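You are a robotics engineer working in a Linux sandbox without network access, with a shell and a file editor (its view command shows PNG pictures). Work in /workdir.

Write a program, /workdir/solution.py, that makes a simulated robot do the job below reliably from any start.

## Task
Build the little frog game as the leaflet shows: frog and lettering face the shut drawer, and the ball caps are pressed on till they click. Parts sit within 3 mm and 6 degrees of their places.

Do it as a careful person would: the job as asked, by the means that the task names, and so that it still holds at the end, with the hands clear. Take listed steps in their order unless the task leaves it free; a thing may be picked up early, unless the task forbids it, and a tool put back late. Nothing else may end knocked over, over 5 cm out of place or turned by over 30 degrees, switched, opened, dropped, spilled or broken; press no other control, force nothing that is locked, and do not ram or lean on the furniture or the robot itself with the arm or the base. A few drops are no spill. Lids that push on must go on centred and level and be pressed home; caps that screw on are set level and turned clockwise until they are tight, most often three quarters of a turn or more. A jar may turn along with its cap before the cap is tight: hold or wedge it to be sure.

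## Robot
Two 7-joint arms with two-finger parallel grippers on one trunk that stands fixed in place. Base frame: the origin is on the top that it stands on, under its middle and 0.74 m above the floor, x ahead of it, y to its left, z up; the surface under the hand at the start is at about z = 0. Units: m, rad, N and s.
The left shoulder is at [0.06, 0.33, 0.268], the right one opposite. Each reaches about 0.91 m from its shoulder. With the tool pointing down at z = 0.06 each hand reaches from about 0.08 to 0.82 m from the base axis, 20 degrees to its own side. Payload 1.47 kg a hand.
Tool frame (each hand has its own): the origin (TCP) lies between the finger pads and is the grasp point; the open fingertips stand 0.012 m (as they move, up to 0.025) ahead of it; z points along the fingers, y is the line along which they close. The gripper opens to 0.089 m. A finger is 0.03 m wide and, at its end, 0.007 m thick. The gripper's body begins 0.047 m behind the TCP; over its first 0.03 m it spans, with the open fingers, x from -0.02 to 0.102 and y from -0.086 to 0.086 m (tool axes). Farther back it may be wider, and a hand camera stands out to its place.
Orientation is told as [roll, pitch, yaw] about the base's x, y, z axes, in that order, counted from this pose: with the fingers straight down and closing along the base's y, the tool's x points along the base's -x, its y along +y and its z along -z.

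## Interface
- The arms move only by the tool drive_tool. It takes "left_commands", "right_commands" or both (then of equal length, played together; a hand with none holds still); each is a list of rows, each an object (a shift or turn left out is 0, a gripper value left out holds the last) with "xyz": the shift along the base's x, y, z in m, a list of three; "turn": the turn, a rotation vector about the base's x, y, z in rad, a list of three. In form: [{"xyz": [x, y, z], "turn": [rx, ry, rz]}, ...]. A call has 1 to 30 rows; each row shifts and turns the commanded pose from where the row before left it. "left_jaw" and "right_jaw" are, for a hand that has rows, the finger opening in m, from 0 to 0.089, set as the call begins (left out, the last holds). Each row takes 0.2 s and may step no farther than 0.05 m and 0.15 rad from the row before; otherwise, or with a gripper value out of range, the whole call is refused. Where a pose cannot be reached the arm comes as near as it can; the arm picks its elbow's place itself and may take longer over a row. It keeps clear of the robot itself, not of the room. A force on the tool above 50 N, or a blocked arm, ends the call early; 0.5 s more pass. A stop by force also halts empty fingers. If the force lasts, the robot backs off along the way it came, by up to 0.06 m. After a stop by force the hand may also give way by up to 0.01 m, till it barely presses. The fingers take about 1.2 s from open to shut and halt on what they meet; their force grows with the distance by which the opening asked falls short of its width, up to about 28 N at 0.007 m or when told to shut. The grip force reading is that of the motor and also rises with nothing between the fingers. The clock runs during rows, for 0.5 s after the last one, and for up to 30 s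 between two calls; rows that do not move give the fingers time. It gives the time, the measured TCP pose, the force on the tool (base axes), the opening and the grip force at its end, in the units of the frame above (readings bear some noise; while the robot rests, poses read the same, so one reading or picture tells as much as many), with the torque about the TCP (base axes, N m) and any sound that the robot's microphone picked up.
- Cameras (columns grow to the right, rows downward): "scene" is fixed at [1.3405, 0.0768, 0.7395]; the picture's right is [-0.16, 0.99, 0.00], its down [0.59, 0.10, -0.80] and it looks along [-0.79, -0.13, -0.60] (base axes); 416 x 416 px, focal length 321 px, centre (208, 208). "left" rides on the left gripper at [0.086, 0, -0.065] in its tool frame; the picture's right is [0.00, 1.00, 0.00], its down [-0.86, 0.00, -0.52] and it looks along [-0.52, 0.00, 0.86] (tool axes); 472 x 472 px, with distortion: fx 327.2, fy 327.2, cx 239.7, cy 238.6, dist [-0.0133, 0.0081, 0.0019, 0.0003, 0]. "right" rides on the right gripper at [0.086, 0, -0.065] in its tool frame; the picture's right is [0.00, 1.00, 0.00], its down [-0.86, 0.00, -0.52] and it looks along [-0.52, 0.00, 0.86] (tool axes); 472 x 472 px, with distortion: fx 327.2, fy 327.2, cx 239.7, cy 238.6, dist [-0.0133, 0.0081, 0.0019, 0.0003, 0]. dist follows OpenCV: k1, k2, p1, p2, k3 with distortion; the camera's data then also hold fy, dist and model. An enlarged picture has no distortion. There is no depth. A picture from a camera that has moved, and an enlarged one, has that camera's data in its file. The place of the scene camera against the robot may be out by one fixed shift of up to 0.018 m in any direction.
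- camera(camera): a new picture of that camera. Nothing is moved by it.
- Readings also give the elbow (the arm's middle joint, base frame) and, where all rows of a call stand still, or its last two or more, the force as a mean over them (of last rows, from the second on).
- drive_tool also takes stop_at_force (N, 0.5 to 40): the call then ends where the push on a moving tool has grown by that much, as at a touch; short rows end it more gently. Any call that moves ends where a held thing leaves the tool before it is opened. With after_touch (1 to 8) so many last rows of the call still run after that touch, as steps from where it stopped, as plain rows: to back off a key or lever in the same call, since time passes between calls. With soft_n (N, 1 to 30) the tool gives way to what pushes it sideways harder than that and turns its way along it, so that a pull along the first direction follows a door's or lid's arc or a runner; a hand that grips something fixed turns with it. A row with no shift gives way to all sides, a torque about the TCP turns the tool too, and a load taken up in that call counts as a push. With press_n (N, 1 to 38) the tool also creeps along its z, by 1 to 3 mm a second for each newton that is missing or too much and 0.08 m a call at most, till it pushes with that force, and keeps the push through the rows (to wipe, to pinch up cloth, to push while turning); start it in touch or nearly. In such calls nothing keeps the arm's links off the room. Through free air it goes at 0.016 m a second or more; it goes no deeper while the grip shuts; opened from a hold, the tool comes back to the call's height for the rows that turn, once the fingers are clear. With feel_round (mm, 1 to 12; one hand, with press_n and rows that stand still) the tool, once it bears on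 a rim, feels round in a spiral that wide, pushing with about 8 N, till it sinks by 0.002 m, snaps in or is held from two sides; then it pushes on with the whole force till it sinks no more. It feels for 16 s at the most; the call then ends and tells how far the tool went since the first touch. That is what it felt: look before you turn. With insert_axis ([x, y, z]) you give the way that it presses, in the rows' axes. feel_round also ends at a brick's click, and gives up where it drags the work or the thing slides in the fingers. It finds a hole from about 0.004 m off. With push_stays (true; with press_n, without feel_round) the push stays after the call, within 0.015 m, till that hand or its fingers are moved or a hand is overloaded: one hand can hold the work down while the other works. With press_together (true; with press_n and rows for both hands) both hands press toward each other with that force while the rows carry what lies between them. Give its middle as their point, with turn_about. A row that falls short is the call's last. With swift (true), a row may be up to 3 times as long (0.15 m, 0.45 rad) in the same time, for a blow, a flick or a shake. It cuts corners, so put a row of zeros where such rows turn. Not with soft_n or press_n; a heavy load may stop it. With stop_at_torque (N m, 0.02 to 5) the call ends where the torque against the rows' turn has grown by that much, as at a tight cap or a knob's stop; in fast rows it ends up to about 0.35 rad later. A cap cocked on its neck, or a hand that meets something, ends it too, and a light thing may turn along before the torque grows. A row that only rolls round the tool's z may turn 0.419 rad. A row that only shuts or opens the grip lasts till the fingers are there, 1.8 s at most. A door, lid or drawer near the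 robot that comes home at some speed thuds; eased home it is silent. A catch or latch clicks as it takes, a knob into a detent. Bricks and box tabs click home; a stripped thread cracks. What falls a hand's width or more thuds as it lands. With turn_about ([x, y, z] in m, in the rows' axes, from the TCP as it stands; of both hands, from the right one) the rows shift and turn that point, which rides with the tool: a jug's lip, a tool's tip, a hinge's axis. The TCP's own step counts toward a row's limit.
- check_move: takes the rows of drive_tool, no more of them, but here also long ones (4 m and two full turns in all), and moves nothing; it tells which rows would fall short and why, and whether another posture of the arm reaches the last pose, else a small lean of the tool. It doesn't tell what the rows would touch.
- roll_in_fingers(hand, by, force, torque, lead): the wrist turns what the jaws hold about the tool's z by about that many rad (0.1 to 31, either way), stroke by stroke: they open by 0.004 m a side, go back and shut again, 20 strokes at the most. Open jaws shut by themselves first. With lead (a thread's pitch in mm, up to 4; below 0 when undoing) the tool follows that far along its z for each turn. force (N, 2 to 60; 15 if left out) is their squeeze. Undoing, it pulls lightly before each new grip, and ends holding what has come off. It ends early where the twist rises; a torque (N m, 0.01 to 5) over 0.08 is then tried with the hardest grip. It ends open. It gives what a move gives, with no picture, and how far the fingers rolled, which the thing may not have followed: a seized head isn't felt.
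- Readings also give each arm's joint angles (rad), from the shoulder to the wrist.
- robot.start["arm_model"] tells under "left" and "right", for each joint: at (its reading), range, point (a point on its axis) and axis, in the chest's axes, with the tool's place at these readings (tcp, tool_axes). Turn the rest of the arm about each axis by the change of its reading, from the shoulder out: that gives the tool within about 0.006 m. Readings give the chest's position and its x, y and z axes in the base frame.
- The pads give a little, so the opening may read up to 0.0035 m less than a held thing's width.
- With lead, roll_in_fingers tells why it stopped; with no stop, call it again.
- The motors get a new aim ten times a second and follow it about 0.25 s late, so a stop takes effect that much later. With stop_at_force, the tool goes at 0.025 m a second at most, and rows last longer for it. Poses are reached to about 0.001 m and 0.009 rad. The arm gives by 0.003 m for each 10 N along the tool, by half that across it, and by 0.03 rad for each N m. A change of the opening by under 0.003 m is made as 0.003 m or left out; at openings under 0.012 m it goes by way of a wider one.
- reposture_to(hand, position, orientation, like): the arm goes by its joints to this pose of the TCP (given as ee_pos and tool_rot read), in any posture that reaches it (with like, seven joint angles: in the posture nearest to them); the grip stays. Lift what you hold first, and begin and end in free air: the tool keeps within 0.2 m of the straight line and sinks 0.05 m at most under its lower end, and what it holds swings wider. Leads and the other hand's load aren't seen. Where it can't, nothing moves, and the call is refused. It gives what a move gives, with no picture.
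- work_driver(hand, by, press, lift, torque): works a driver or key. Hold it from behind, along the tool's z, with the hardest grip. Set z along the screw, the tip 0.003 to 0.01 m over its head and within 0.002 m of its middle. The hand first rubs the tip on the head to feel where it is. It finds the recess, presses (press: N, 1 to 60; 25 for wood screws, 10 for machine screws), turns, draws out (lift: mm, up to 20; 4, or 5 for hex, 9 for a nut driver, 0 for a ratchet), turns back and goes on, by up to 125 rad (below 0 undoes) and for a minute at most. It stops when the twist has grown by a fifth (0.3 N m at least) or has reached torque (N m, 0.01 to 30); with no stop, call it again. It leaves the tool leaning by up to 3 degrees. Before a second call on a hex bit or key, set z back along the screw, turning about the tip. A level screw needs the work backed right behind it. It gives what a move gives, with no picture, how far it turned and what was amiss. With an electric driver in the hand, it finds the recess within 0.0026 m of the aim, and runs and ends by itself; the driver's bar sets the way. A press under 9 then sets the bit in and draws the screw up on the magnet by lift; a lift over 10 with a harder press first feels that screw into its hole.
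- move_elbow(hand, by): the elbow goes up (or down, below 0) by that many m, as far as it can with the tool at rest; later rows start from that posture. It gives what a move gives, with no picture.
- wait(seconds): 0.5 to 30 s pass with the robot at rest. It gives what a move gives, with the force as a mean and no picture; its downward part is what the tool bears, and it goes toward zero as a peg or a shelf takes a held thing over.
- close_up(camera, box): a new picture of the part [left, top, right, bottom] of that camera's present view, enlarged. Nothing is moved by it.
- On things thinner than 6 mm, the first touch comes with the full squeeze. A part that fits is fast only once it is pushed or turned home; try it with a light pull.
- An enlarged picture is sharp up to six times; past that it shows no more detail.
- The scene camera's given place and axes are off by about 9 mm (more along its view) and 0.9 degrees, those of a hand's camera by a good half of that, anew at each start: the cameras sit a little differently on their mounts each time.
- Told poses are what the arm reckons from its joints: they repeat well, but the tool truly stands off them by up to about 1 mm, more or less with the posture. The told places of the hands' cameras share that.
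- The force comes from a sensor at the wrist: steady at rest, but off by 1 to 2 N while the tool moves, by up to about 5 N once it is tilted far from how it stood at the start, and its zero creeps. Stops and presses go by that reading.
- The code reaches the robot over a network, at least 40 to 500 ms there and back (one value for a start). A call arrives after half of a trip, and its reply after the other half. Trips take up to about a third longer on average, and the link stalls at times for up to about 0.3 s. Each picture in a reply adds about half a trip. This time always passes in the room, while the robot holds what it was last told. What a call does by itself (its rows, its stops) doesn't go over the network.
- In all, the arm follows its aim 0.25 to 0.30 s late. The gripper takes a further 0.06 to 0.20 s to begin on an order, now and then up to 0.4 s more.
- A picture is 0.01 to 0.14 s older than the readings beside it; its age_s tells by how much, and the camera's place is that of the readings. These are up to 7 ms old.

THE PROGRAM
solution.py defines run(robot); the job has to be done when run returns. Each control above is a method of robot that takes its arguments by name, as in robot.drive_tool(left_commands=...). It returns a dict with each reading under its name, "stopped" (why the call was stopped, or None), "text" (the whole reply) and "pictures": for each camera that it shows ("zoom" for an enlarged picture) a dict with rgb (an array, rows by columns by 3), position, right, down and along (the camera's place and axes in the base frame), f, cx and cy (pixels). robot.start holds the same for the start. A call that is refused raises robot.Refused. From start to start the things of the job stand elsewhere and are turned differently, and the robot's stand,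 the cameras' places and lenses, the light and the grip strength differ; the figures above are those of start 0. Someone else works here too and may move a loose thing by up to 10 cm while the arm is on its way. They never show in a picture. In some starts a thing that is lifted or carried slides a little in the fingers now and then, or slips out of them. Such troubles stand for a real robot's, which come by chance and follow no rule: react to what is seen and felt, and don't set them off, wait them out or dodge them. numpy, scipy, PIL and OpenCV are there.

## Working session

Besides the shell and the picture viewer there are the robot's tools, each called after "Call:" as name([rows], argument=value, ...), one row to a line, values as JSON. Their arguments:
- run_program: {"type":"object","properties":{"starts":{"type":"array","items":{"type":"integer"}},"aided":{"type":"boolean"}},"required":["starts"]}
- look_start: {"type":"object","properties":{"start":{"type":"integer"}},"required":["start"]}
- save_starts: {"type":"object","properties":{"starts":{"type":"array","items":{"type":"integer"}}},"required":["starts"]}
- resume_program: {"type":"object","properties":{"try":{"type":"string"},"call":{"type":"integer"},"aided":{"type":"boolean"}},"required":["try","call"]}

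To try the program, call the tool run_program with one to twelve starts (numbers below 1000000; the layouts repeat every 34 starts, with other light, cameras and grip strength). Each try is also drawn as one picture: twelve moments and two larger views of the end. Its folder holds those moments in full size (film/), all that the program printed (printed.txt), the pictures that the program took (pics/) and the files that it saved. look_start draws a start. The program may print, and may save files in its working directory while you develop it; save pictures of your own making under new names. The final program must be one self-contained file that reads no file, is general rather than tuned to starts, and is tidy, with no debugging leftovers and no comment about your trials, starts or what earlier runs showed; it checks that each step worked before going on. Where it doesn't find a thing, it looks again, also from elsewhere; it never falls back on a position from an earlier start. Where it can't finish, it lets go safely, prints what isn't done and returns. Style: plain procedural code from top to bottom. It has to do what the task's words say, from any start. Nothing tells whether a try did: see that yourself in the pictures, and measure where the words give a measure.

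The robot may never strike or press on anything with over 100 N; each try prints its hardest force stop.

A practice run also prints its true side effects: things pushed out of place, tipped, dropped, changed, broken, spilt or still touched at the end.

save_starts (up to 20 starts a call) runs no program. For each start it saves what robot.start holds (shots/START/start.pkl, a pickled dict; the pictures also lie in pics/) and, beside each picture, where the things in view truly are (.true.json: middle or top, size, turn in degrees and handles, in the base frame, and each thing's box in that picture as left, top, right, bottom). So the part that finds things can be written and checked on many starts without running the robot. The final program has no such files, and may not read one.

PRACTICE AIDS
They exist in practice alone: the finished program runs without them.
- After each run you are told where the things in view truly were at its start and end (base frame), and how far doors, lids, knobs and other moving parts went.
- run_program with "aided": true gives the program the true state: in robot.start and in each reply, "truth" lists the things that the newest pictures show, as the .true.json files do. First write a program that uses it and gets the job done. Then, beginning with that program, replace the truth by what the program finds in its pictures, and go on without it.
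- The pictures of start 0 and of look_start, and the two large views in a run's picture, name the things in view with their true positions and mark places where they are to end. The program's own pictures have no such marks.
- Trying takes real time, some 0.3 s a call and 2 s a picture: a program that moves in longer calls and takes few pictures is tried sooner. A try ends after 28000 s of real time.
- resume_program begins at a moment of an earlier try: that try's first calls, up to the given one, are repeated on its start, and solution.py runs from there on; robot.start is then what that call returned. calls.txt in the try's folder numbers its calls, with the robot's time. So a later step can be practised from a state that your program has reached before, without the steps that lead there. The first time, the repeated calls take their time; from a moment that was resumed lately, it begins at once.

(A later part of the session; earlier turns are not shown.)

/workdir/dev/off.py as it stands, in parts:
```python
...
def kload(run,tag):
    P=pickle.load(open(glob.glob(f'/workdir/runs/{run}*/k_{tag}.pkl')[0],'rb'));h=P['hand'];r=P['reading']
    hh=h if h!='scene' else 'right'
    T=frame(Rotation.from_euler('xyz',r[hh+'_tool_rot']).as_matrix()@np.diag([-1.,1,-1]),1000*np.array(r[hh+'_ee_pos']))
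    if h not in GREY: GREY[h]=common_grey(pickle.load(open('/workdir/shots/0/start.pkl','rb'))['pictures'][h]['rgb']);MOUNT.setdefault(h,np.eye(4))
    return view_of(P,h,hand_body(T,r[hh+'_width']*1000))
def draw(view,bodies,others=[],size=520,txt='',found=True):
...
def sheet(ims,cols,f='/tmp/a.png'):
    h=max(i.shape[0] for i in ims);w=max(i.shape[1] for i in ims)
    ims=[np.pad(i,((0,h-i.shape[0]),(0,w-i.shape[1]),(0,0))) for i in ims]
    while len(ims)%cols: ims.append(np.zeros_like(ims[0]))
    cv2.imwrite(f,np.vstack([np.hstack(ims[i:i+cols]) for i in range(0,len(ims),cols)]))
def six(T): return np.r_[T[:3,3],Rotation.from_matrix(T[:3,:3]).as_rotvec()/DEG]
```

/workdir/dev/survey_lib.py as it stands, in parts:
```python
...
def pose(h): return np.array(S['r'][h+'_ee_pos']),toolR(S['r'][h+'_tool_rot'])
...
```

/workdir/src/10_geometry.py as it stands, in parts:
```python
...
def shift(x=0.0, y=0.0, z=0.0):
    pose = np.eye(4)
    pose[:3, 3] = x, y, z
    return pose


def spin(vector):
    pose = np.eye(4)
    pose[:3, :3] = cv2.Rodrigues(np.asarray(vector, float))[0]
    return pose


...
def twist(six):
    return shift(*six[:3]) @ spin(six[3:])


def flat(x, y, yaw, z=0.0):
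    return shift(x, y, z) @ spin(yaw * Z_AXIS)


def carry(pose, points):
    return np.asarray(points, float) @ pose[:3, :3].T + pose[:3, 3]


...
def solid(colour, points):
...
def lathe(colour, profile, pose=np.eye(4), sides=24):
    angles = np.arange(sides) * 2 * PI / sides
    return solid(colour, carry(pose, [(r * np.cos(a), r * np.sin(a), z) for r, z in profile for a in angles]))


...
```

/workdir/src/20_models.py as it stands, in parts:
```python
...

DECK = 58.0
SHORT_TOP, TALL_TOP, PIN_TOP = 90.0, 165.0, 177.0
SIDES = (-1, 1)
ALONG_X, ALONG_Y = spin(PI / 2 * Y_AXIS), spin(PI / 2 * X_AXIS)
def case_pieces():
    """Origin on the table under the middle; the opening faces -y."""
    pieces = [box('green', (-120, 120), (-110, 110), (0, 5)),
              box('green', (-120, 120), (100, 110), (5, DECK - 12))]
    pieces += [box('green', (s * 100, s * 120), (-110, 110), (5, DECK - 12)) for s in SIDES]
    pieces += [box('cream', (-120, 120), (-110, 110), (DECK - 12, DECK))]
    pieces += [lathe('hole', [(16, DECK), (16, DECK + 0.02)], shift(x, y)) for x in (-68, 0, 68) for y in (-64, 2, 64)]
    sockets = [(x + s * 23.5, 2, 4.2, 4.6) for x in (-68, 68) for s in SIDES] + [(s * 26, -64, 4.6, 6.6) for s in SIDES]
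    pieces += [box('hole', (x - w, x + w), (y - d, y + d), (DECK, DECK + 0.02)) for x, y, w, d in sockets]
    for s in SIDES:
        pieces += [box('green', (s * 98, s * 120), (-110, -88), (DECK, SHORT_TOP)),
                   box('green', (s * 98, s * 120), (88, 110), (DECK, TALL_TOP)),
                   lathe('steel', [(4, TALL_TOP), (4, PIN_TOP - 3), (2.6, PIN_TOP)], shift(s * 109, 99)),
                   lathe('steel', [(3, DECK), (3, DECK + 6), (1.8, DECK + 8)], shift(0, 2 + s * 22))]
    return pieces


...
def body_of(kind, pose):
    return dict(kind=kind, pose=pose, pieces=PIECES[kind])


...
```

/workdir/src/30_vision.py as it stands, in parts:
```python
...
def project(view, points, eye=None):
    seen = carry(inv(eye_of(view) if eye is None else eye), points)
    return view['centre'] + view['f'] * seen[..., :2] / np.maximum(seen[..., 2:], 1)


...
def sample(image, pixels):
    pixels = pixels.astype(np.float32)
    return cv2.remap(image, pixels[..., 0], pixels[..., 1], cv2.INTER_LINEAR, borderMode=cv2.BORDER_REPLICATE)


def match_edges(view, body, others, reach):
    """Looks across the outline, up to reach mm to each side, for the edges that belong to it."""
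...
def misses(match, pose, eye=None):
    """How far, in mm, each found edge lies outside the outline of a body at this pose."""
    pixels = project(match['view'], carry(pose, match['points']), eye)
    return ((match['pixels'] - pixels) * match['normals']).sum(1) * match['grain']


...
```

View /tmp/a.png

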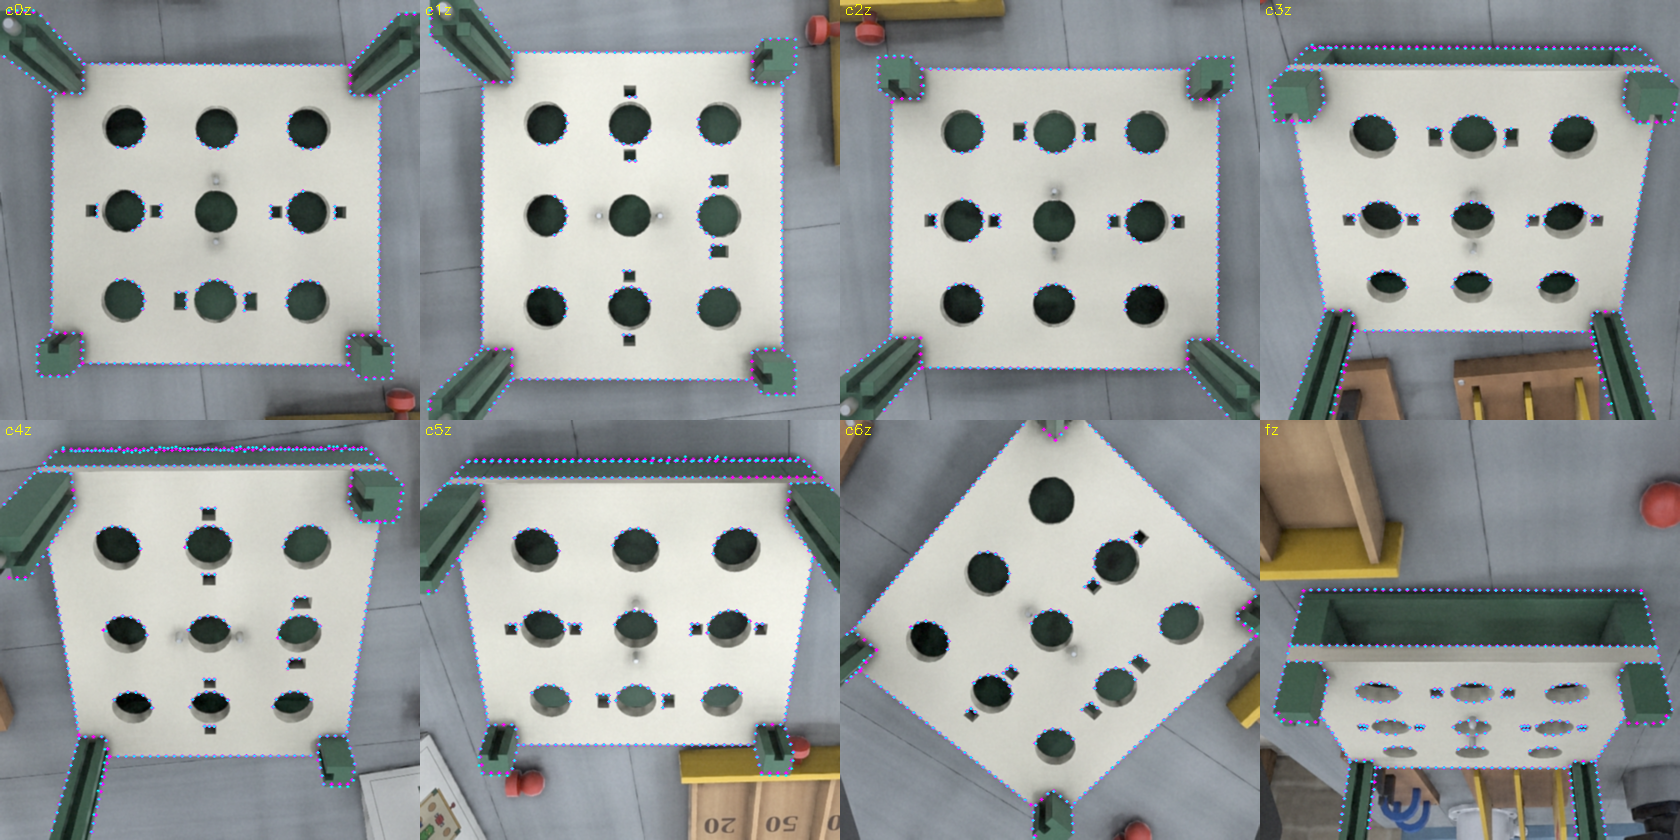

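```bash
cd /workdir; cat > dev/shape.py <<'E'
exec(open('/workdir/dev/off.py').read())
def anchors(pieces,pts):
    V=np.vstack([p['corners'] for p in pieces]);off=np.cumsum([0]+[len(p['corners']) for p in pieces]);E=[]
    for p,o in zip(pieces,off):
        n=len(p['corners'])
        if n<=24: E+= [(o+i,o+j) for i in range(n) for j in range(i)]
        else: E+=[(o+f[i],o+f[j]) for f in p['faces'] for i,j in((0,1),(1,2),(0,2))]
    E=np.array(E);A=V[E[:,0]];D=V[E[:,1]]-A;out=[]
    for x in pts:
        t=(((x-A)*D).sum(1)/((D*D).sum(1)+1e-12)).clip(0,1);k=norm(A+t[:,None]*D-x,axis=1).argmin();out.append((*E[k],t[k]))
    out=np.array(out);return out[:,0].astype(int),out[:,1].astype(int),out[:,2:]
def shapefit(build,p0,sig,views,pose,psig,groups=None,mount=None,bands=(4,2,1.5,1,1),others=[],vs=(.4,.002),msig=1e-3):
    names=list(p0);p=np.array([p0[n] for n in names],float);p00=p.copy();sig=np.array([sig.get(n,sig['*']) for n in names])
    groups=list(range(len(views))) if groups is None else groups;G=max(groups)+1
    x=np.zeros(12+6*G);told=[v['told'].copy() for v in views];cam=views[0]['camera'];M0=MOUNT[cam].copy()
    pri=np.r_[sig,psig,np.array([5,5,5,.01,.01,.01])*msig,np.tile([vs[0]]*3+[vs[1]]*3,G)]
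    Bd=lambda p:build(type('P',(),dict(zip(names,p))))
    def eye(k,x): return told[k]@twist(x[12+6*groups[k]:18+6*groups[k]])@M0@twist(x[6:12])
    for band in bands:
        pcs=Bd(p);T=pose@twist(x[:6]);b=dict(pose=T,pieces=pcs);Ms=[]
        for k,v in enumerate(views):
            v['told']=eye(k,x)@inv(M0);m=match_edges(v,b,others,band)
            if m and len(m['points'])>3: m['k']=k;m['a']=anchors(pcs,m['points']);Ms.append(m)
        V0=np.vstack([q['corners'] for q in pcs]);dV=np.array([(np.vstack([q['corners'] for q in Bd(p+e*.01)])-V0)/.01 for e in np.eye(len(p))]).reshape(len(p),-1,3);pp=p.copy()
        def res(y):
            V=V0+np.tensordot(y[:len(p)]-pp,dV,1);xx=y[len(p):];T=pose@twist(xx[:6]);o=[]
            for m in Ms:
                i,j,t=m['a'];e=misses(dict(m,points=V[i]*(1-t)+V[j]*t),T,eye(m['k'],xx))/np.maximum(m['grain'],band/6)
                o.append(np.sign(e)*np.sqrt(np.log1p(e*e)))
            return np.concatenate(o+[(y-np.r_[p00,0*xx])/pri])
        r=optimize.least_squares(res,np.r_[p,x],x_scale=np.minimum(pri,1),max_nfev=12);p,x=r.x[:len(p)],r.x[len(p):]
    sd=np.sqrt(np.diag(inv(r.jac.T@r.jac)))
    for k,v in enumerate(views): v['told']=eye(k,x)@inv(M0)
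    print('  '.join('%s=%.2f(%.2f)'%a for a in zip(names,p,sd)));T=pose@twist(x[:6]);print('pose',six(T),'mount',six(M0@twist(x[6:12]))*[1,1,1,17.45,17.45,17.45],'rms',r.fun.std())
    return dict(pose=T,pieces=Bd(p),matches=Ms),M0@twist(x[6:12])
E
cat > /tmp/t.py <<'E'
exec(open('/workdir/dev/shape.py').read())
def build(P):
    D=58
    pieces = [box('green', (-P.W, P.W), (-P.L, P.L), (0, 5)),box('green', (-P.W, P.W), (100, P.L), (5, P.under))]
    pieces += [box('green', (s * 100, s * P.W), (-P.L, P.L), (5, P.under)) for s in SIDES]
    pieces += [box('cream', (-P.dW, P.dW), (-P.dL, P.dL), (P.under, D))]
    pieces += [lathe('hole', [(P.r, D), (P.r, D + 0.02)], shift(x, y)) for x in (-P.hx, 0, P.hx) for y in (P.y0, P.y1, P.y2)]
    sockets = [(x + s * P.bx, P.y1, P.bw, P.bd) for x in (-P.hx, P.hx) for s in SIDES] + [(s * P.px, P.y0, P.pw, P.pd) for s in SIDES]
    pieces += [box('hole', (x - w, x + w), (y - d, y + d), (D, D + 0.02)) for x, y, w, d in sockets]
    for s in SIDES:
        pieces += [box('green', (s * P.xi, s * P.xo), (-P.yo, -P.yi), (D, P.short)),box('green', (s * P.xi, s * P.xo), (P.yi, P.yo), (D, P.tall))]
    return pieces
p0=dict(W=120,L=110,dW=120,dL=110,under=46,r=16,hx=68,y0=-64,y1=2,y2=64,bx=23.5,bw=4.2,bd=4.6,px=26,pw=4.6,pd=6.6,xi=98,xo=120,yi=88,yo=110,short=90,tall=165)
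tags=['c0z','c1z','c2z','c3z','c4z','c5z','c6z']+['c%d_%d'%(a,b) for a in(0,2,3,4) for b in range(7)]+['fz','f0','f1','f2','f3','f4']
V=[kload('007',t) for t in tags];grp=[int(t[1]) if t[0]=='c' else 7 for t in tags]
MOUNT['right']=twist([-.5,-.6,6,.0077,-.006,.008])
b,M=shapefit(build,p0,{'*':3,'dW':.01,'dL':.01},V,flat(415.5,-92.5,37.6*DEG),[5,5,.05,.002,.002,.05],grp,msig=1,bands=(3,2,1,.8))
sheet([draw(v,[b],size=400,txt=t) for v,t in zip(V,tags) if t[:3] in('c3_','c4_','f0','f1','f2','f3','f4','fz')],5)
E
time python3 /tmp/t.py
```

```text
W=120.10(0.04)  L=109.17(0.04)  dW=120.00(0.01)  dL=110.00(0.01)  under=46.14(0.04)  r=16.03(0.01)  hx=68.06(0.02)  y0=-64.09(0.02)  y1=1.96(0.02)  y2=64.02(0.04)  bx=23.50(0.02)  bw=4.23(0.02)  bd=4.59(0.03)  px=26.04(0.04)  pw=4.63(0.04)  pd=6.61(0.03)  xi=98.18(0.02)  xo=119.95(0.02)  yi=88.20(0.02)  yo=109.92(0.02)  short=92.93(0.05)  tall=167.95(0.04)
pose [415.32 -91.92   0.     0.07   0.03  38.09] mount [-1.3  -1.59  6.01  5.18 -3.83 -5.05] rms 0.35295951531522535
real	0m19.608s
user	0m24.495s
sys	0m0.597s
```

View /tmp/a.png

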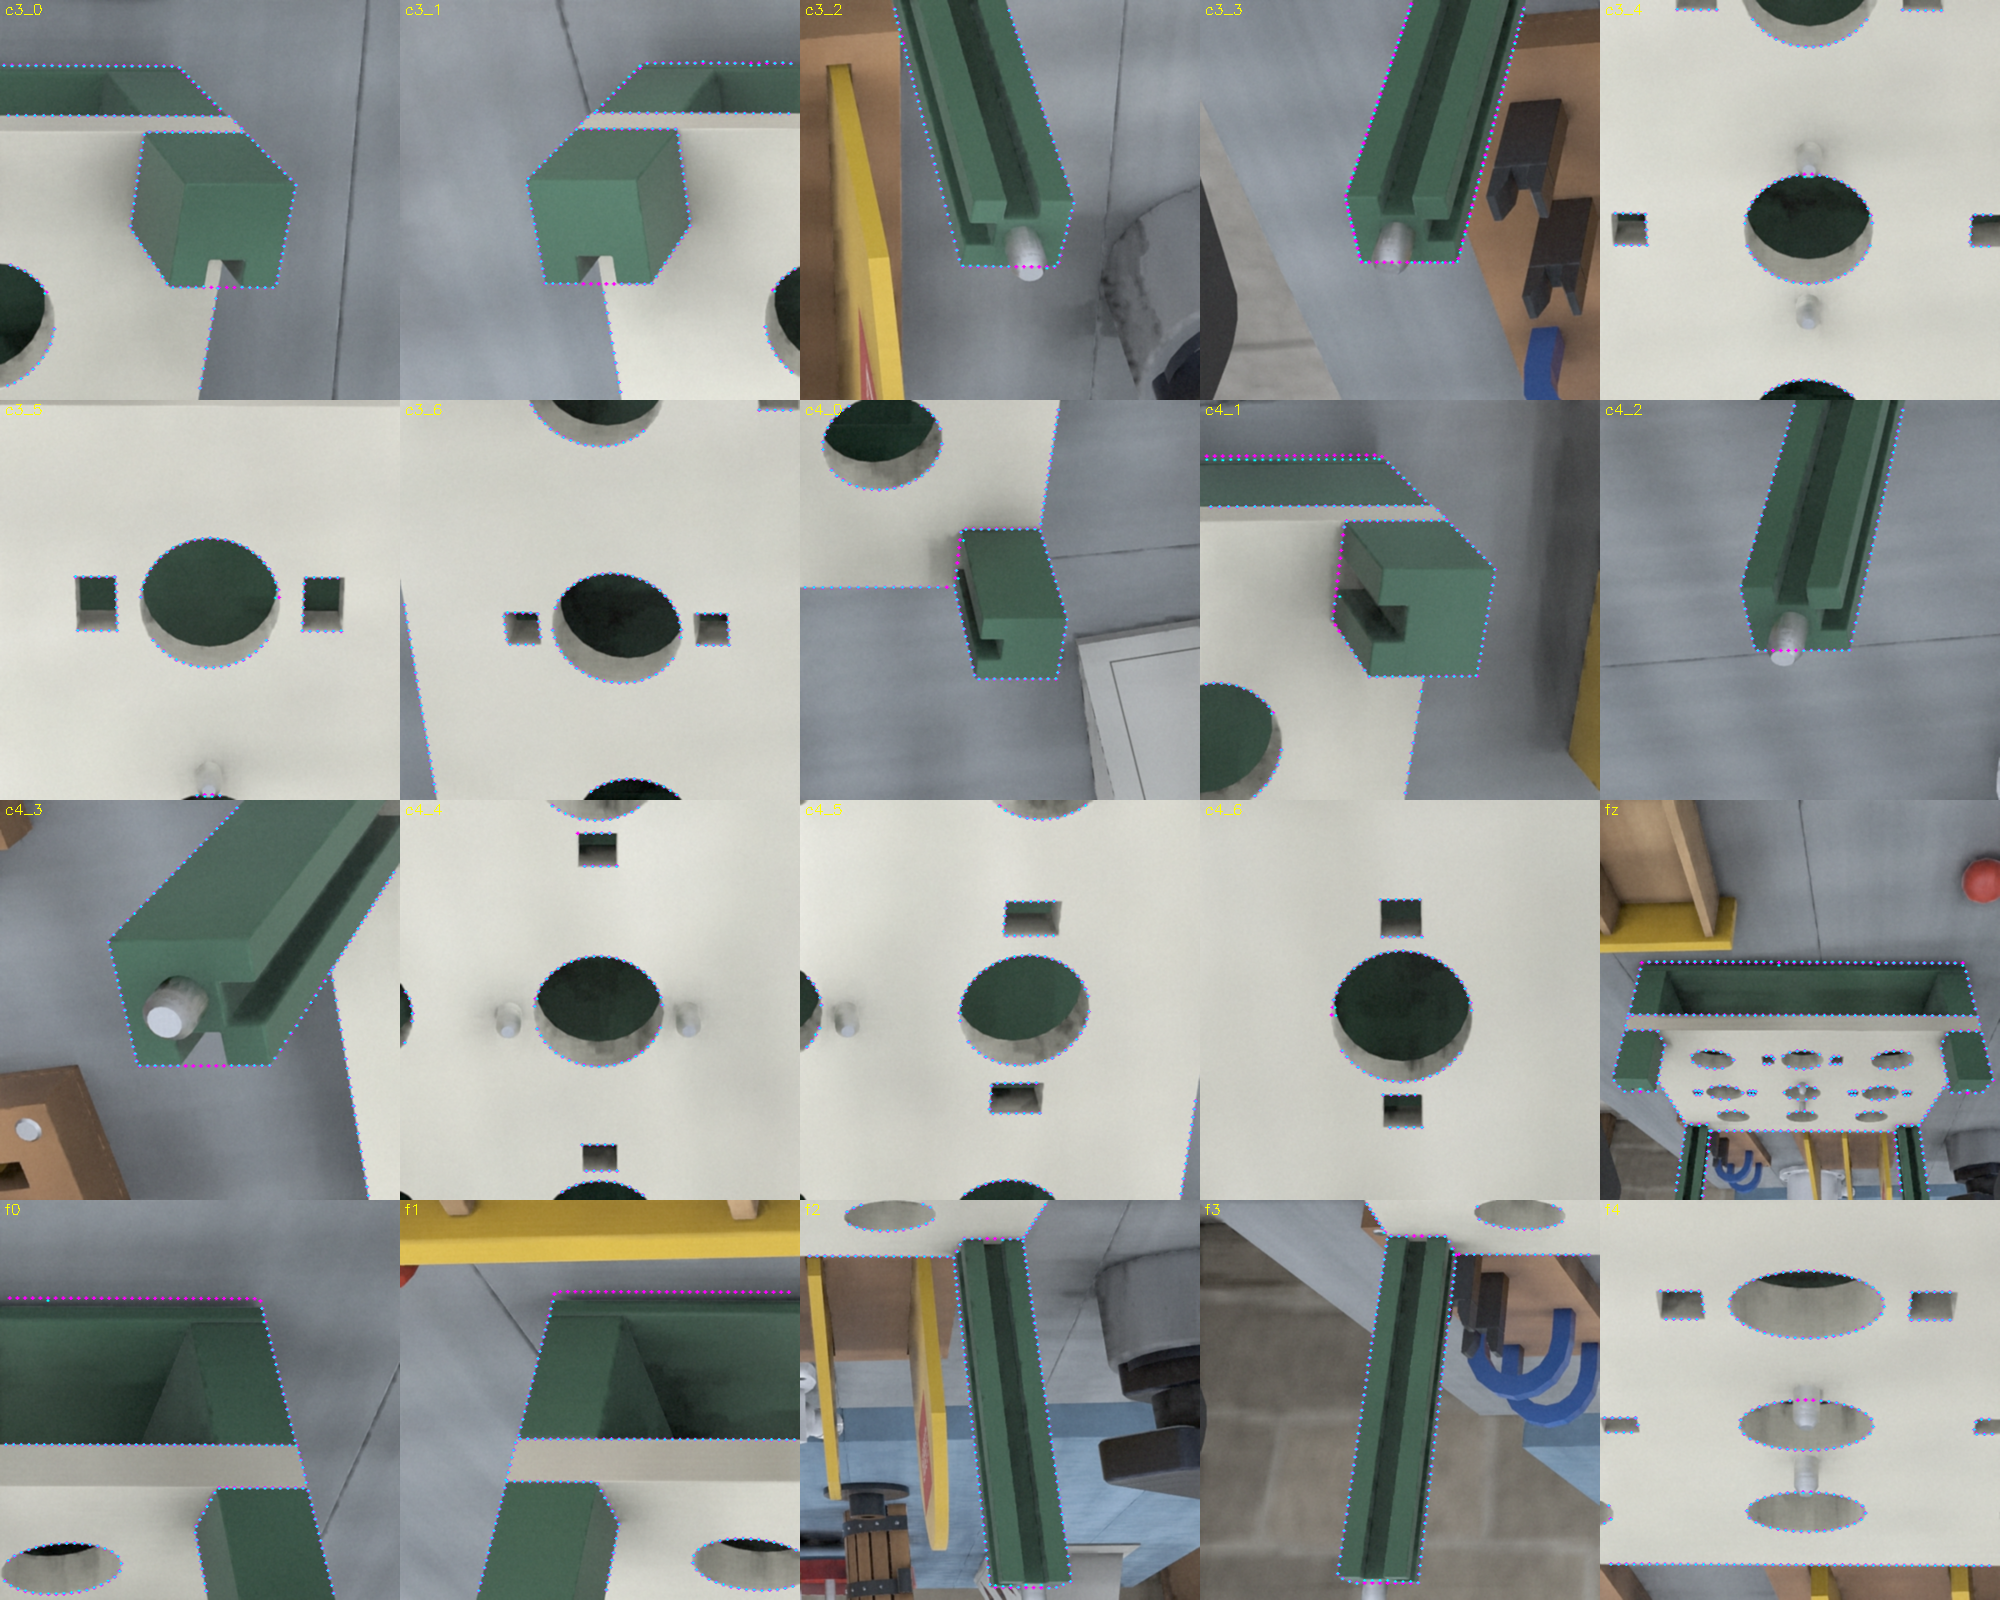

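```bash
cd /workdir; cat >> dev/off.py <<'E'
def ortho(view,T,lim,px=520,grid=5):
    """view re-projected on the x-y plane of T"""
    a0,a1,b0,b1=lim;s=max(a1-a0,b1-b0)/px
    A,B=np.meshgrid(np.arange(a0,a1,s),np.arange(b1,b0,-s))
    im=sample(view['rgb'],project(view,carry(T,np.dstack([A,B,0*A]))))[:,:,::-1]
    im=(255*(im/255.)**.6).astype(np.uint8).copy();o=im.copy()
    for k in np.arange(np.ceil(a0/grid)*grid,a1,grid):
        x=int(round((k-a0)/s));cv2.line(o,(x,0),(x,9999),(255,255,0),1);[cv2.putText(i,'%g'%k,(x+2,12),0,0.38,(255,0,255),1) for i in(im,o)]
    for k in np.arange(np.ceil(b0/grid)*grid,b1,grid):
        y=int(round((b1-k)/s));cv2.line(o,(0,y),(9999,y),(255,255,0),1);[cv2.putText(i,'%g'%k,(2,y-2),0,0.38,(255,0,255),1) for i in(im,o)]
    return cv2.addWeighted(im,0.75,o,0.25,0)
XZ=spin(PI/2*X_AXIS); YZ=spin(PI/2*Z_AXIS)@XZ
E
python3 - <<'E'
s=open('/tmp/t.py').read()
s=s[:s.index('sheet(')]+'''
T=b['pose'];W=dict(zip(tags,V))
sheet([ortho(W['f0'],T@shift(0,-110)@XZ,(-125,-60,-5,60)),ortho(W['f1'],T@shift(0,-110)@XZ,(60,125,-5,60)),ortho(W['f4'],T@shift(0,-20)@XZ,(-10,10,53,73),grid=2),
ortho(W['c4_3'],T@shift(109,99)@YZ,(-15,15,158,188),grid=2),ortho(W['c3_2'],T@shift(-109,99)@XZ,(-15,15,158,188),grid=2),ortho(W['c4_3'],T@shift(109,99,177),(-15,15,-15,15),grid=2)],3)
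'''
open('/tmp/t.py','w').write(s)
E
python3 /tmp/t.py >/dev/null
```

```text
(no output)
```

View /tmp/a.png

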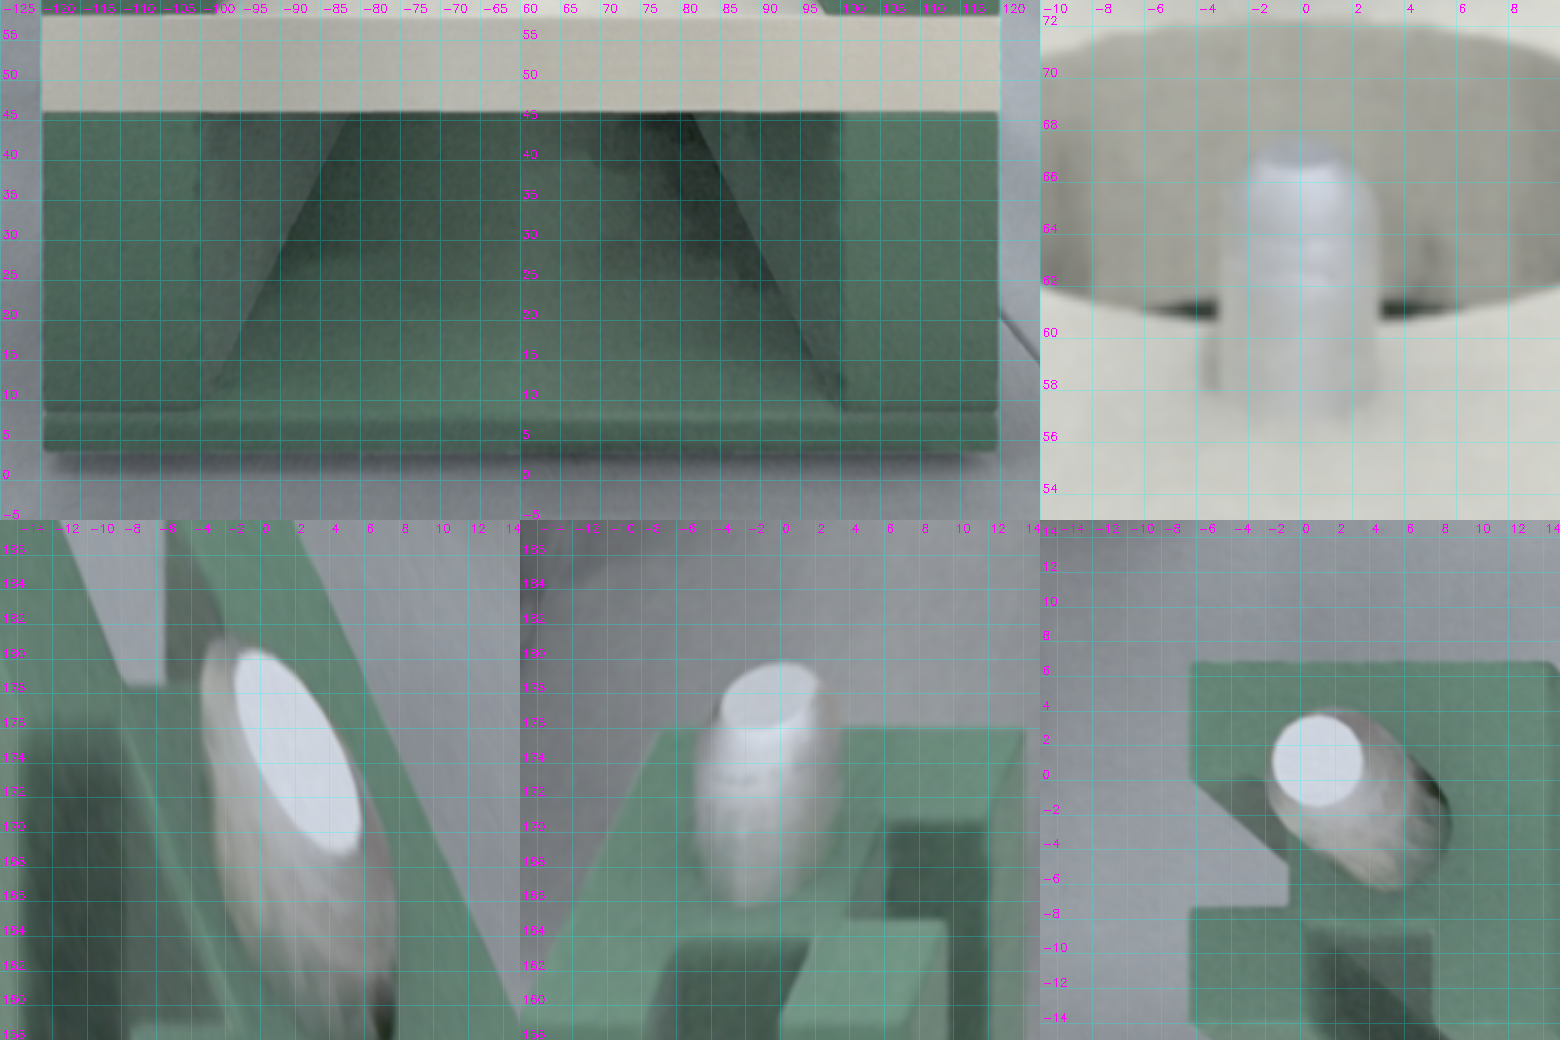

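```bash
cd /workdir; python3 - <<'E'
s=open('/tmp/t.py').read()
s=s[:s.index('sheet(')]+'''
ims=[]
for t,sx in(('c3_2',-1),('c3_3',1),('c4_2',-1),('c4_3',1)):
    ims+=[ortho(W[t],T@shift(sx*109,99,z),(-13,13,-13,13),grid=2,px=400) for z in(177,168)]
ims+=[ortho(W[t],T@shift(sx*109,-99,93),(-13,13,-13,13),grid=2,px=400) for t,sx in(('c3_0',-1),('c3_1',1),('c4_0',-1),('c4_1',1))]
sheet(ims,4)
'''
open('/tmp/t.py','w').write(s)
E
python3 /tmp/t.py >/dev/null
```

```text
(no output)
```

View /tmp/a.png

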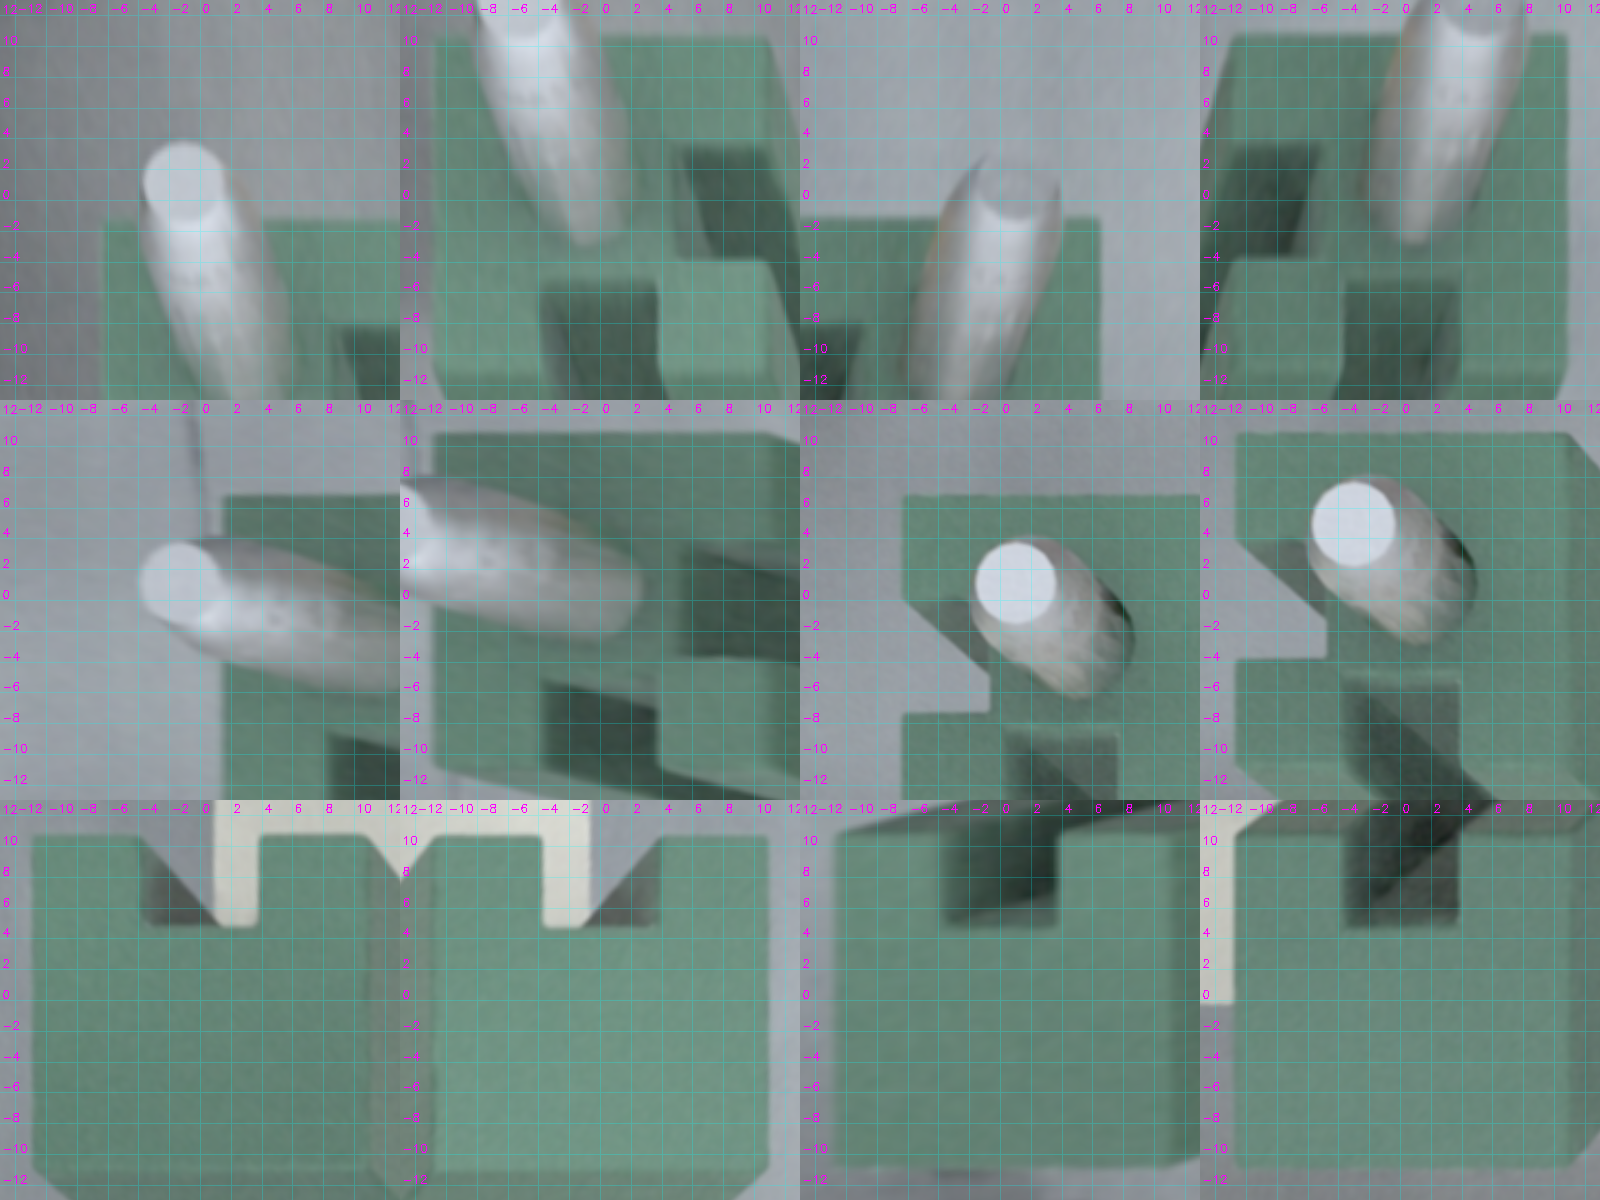

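```bash
cd /workdir
python3 - <<'E'
s=open('/workdir/src/20_models.py').read()
s=s.replace('90.0, 165.0, 177.0','93.0, 168.0, 177.0').replace("(-110, 110), (0, 5))","(-110, 110), (3, FLOOR))").replace("(5, DECK - 12)","(FLOOR, DECK - 12)").replace('DECK = 58.0','FLOOR, DECK = 9.0, 58.0')
s=s.replace("[(4, TALL_TOP), (4, PIN_TOP - 3), (2.6, PIN_TOP)], shift(s * 109, 99)","[(3.7, TALL_TOP), (3.7, PIN_TOP - 2), (2.6, PIN_TOP)], shift(s * 110, 100)").replace("(3, DECK + 6), (1.8, DECK + 8)","(3, DECK + 7), (1.8, DECK + 9)")
open('/workdir/src/20_models.py','w').write(s)
E
cat > /tmp/t.py <<'E'
exec(open('/workdir/dev/shape.py').read())
MOUNT['right']=twist([-1,-1.2,6,.0065,-.005,0])
ims=[]
def go(build,p0,sig,tags,T,psig,bands=(5,3,2,1.5,1,.8),run='008',others=[]):
    V=[kload(run,t) for t in tags]
    b,M=shapefit(build,p0,sig,V,T,psig,bands=bands,vs=(.7,.003),others=others)
    ims.extend(draw(v,[b],size=400,txt=t) for v,t in zip(V,tags));return b,V
def drawer(P):
    pieces = [solid('wood', [(s * x, y, z) for s in SIDES for x, y in ((P.w, 0), (P.w, P.l-P.c), (P.w-P.cx, P.l)) for z in (0, 4)]),
              box('wood', (-P.w+P.cx, P.w-P.cx), (P.l-5, P.l), (4, P.h))]
    for s in SIDES:
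        pieces += [solid('wood', [(s * x, y, z) for x, y in ((P.w-5, 0), (P.w, 0), (P.w, P.l-P.c), (P.w-P.cx, P.l)) for z in (4, P.h)]),
                   box('wood', (s * 31.5, s * 36.5), (0, 189), (4, P.h))]
    knob = shift(0, -P.t, P.kz) @ ALONG_Y
    return pieces + [box('yellow', (-P.pw, P.pw), (-P.t, 0), (P.z0, P.ph)),lathe('red', [(P.r0, 0), (P.r0, P.k0)], knob),lathe('red', [(P.r0, P.k0), (P.r1, P.k1), (P.r1, P.k2), (P.r2, P.k3)], knob)]
T=flat(693,-201,-140*DEG)@shift(0,-81)
b,V=go(drawer,dict(w=97.5,l=194,c=10,cx=5,h=33,t=8,kz=18.5,pw=108,z0=0,ph=37,r0=5,k0=10,r1=11,k1=14,k2=21,r2=7,k3=25),{'*':3,'z0':1,'ph':.3},['dT','dF','dS'],T,[5,5,1,.003,.003,.05],others=[body_of('case',flat(415.5,-93,38*DEG))])
print(six(b['pose']@shift(0,81)))
def frog(P):
    pieces = [box('frog', (-P.w, P.w), (-P.l, P.l), (0, P.h)), egg('frog', (0, P.by, P.bz), (P.ba,P.bb,P.bc), P.bt/20)]
    for s in SIDES: pieces += [egg('frog', (s * P.hx, P.hy, P.hz), (P.ha,P.hb,P.hc),P.ht/20), egg('frog', (s * P.lx, P.ly, P.lz), (P.la, P.la, P.lc),P.lt/20)]
    pieces += [egg('frog', (0, P.jy, P.jz), (P.ja,P.jb,P.jc), P.jt/20), egg('red', (0, P.my, P.mz), (P.ma,P.mb,P.mc)),egg('frog', (0, P.ky, P.kz), (P.ka,P.kb,P.kc), P.kt/20)]
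    return pieces + [egg('yellow', (s * P.ex, P.ey, P.ez), (P.er,)*3) for s in SIDES]
b,V=go(frog,dict(w=23,l=29,h=10,by=6,bz=27,ba=18.5,bb=23,bc=17,bt=-10,hx=16,hy=12,hz=16,ha=7,hb=16,hc=8,ht=0,lx=12,ly=-17,lz=19,la=3.7,lc=12,lt=0,jy=-19,jz=38,ja=17,jb=16,jc=4,jt=2,my=-10,mz=45,ma=13,mb=11,mc=7,ky=-15,kz=53,ka=17.5,kb=19,kc=5,kt=-8,ex=10.5,ey=-11,ez=61,er=5),{'*':3,'w':.1},['fT','fA','fB'],flat(601,-443,111*DEG)@shift(0,3),[3,3,1,.003,.003,.05],bands=(6,4,3,3,2,2,1.5,1,1))
print(six(b['pose']@shift(0,-3)))
def cap(P): return [lathe('red', [(P.r, 0), (P.r, P.z1), (P.r2, P.z2)]),lathe('red', [(P.r2, P.z2), (P.r3, P.z3), (P.r4, P.z4), (P.r5, P.z5), (P.r6, P.z6)])]
b,V=go(cap,dict(r=12.5,z1=11,r2=7,z2=13,r3=11,z3=18,r4=12.5,z4=24,r5=10.5,z5=31,r6=4,z6=35),{'*':1,'r':.05},['cT','cA','cB'],flat(454,-320,39*DEG,12.5)@ALONG_X@shift(z=-17.5),[3,3,3,.1,.1,.001])
def wheel(P): return [lathe('red', [(P.r, -P.h), (P.r, P.h)], ALONG_X)]+ [box('red', (-P.l, P.l), (-P.R, P.R), (-P.t, P.t), spin(s * PI / 4 * X_AXIS)) for s in SIDES]
b,V=go(wheel,dict(r=5,h=19,l=16,R=19,t=1.4),{'*':1},['wT','wA','wB'],flat(632,-12,-143*DEG,14.5),[3,3,1,.003,.003,.05])
sheet(ims,3)
E
python3 /tmp/t.py
```

```text
w=98.48(0.29)  l=195.31(0.55)  c=9.64(0.87)  cx=4.72(0.41)  h=31.88(0.53)  t=7.43(0.14)  kz=19.43(0.39)  pw=107.58(0.31)  z0=0.94(0.34)  ph=37.23(0.27)  r0=5.49(0.27)  k0=8.85(0.54)  r1=10.95(0.20)  k1=13.14(0.41)  k2=20.58(0.38)  r2=6.46(0.97)  k3=23.09(0.45)
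pose [ 640.42 -135.11   -0.02   -0.09    0.24 -139.99] mount [-1.  -1.2  6.   6.5 -5.  -0. ] rms 0.34467620401076887
[ 692.5  -197.15   -0.3    -0.09    0.24 -139.99]
w=22.94(0.06)  l=28.95(0.08)  h=10.08(0.36)  by=5.20(0.95)  bz=30.05(1.14)  ba=14.54(1.25)  bb=24.55(0.78)  bc=17.22(1.41)  bt=-11.71(0.57)  hx=16.69(0.58)  hy=10.65(0.33)  hz=21.23(0.51)  ha=5.95(0.62)  hb=16.40(0.40)  hc=9.69(1.02)  ht=-2.25(1.22)  lx=12.00(3.00)  ly=-17.00(3.00)  lz=19.00(3.00)  la=3.70(3.00)  lc=12.00(3.00)  lt=0.00(3.00)  jy=-18.40(1.27)  jz=37.83(0.50)  ja=16.35(0.77)  jb=16.68(1.36)  jc=5.43(0.93)  jt=3.16(1.01)  my=-9.43(0.26)  mz=44.97(0.28)  ma=13.91(0.09)  mb=11.46(0.29)  mc=7.40(0.46)  ky=-14.12(0.15)  kz=55.95(0.19)  ka=17.76(0.08)  kb=18.81(0.10)  kc=5.98(0.06)  kt=-9.76(0.12)  ex=10.00(0.04)  ey=-9.95(0.15)  ez=60.97(0.20)  er=4.97(0.03)
pose [ 598.59 -442.01    0.45   -0.06   -0.09  110.69] mount [-1.  -1.2  6.   6.5 -5.  -0. ] rms 0.6478205004104766
[ 601.4  -440.95    0.45   -0.06   -0.09  110.69]
r=12.50(0.04)  z1=11.08(0.12)  r2=6.86(0.10)  z2=13.11(0.10)  r3=10.94(0.11)  z3=18.15(0.23)  r4=12.48(0.06)  z4=24.05(0.17)  r5=10.55(0.09)  z5=30.90(0.15)  r6=5.17(0.11)  z6=35.24(0.14)
pose [ 440.87 -329.73   11.33  -30.38   85.84   30.58] mount [-1.  -1.2  6.   6.5 -5.  -0. ] rms 0.4573989840648048
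r=4.83(0.04)  h=18.83(0.08)  l=15.92(0.06)  R=18.91(0.08)  t=1.26(0.03)
pose [ 630.96   -9.11   14.52   -0.04   -0.06 -142.87] mount [-1.  -1.2  6.   6.5 -5.  -0. ] rms 0.22820908768576223
```

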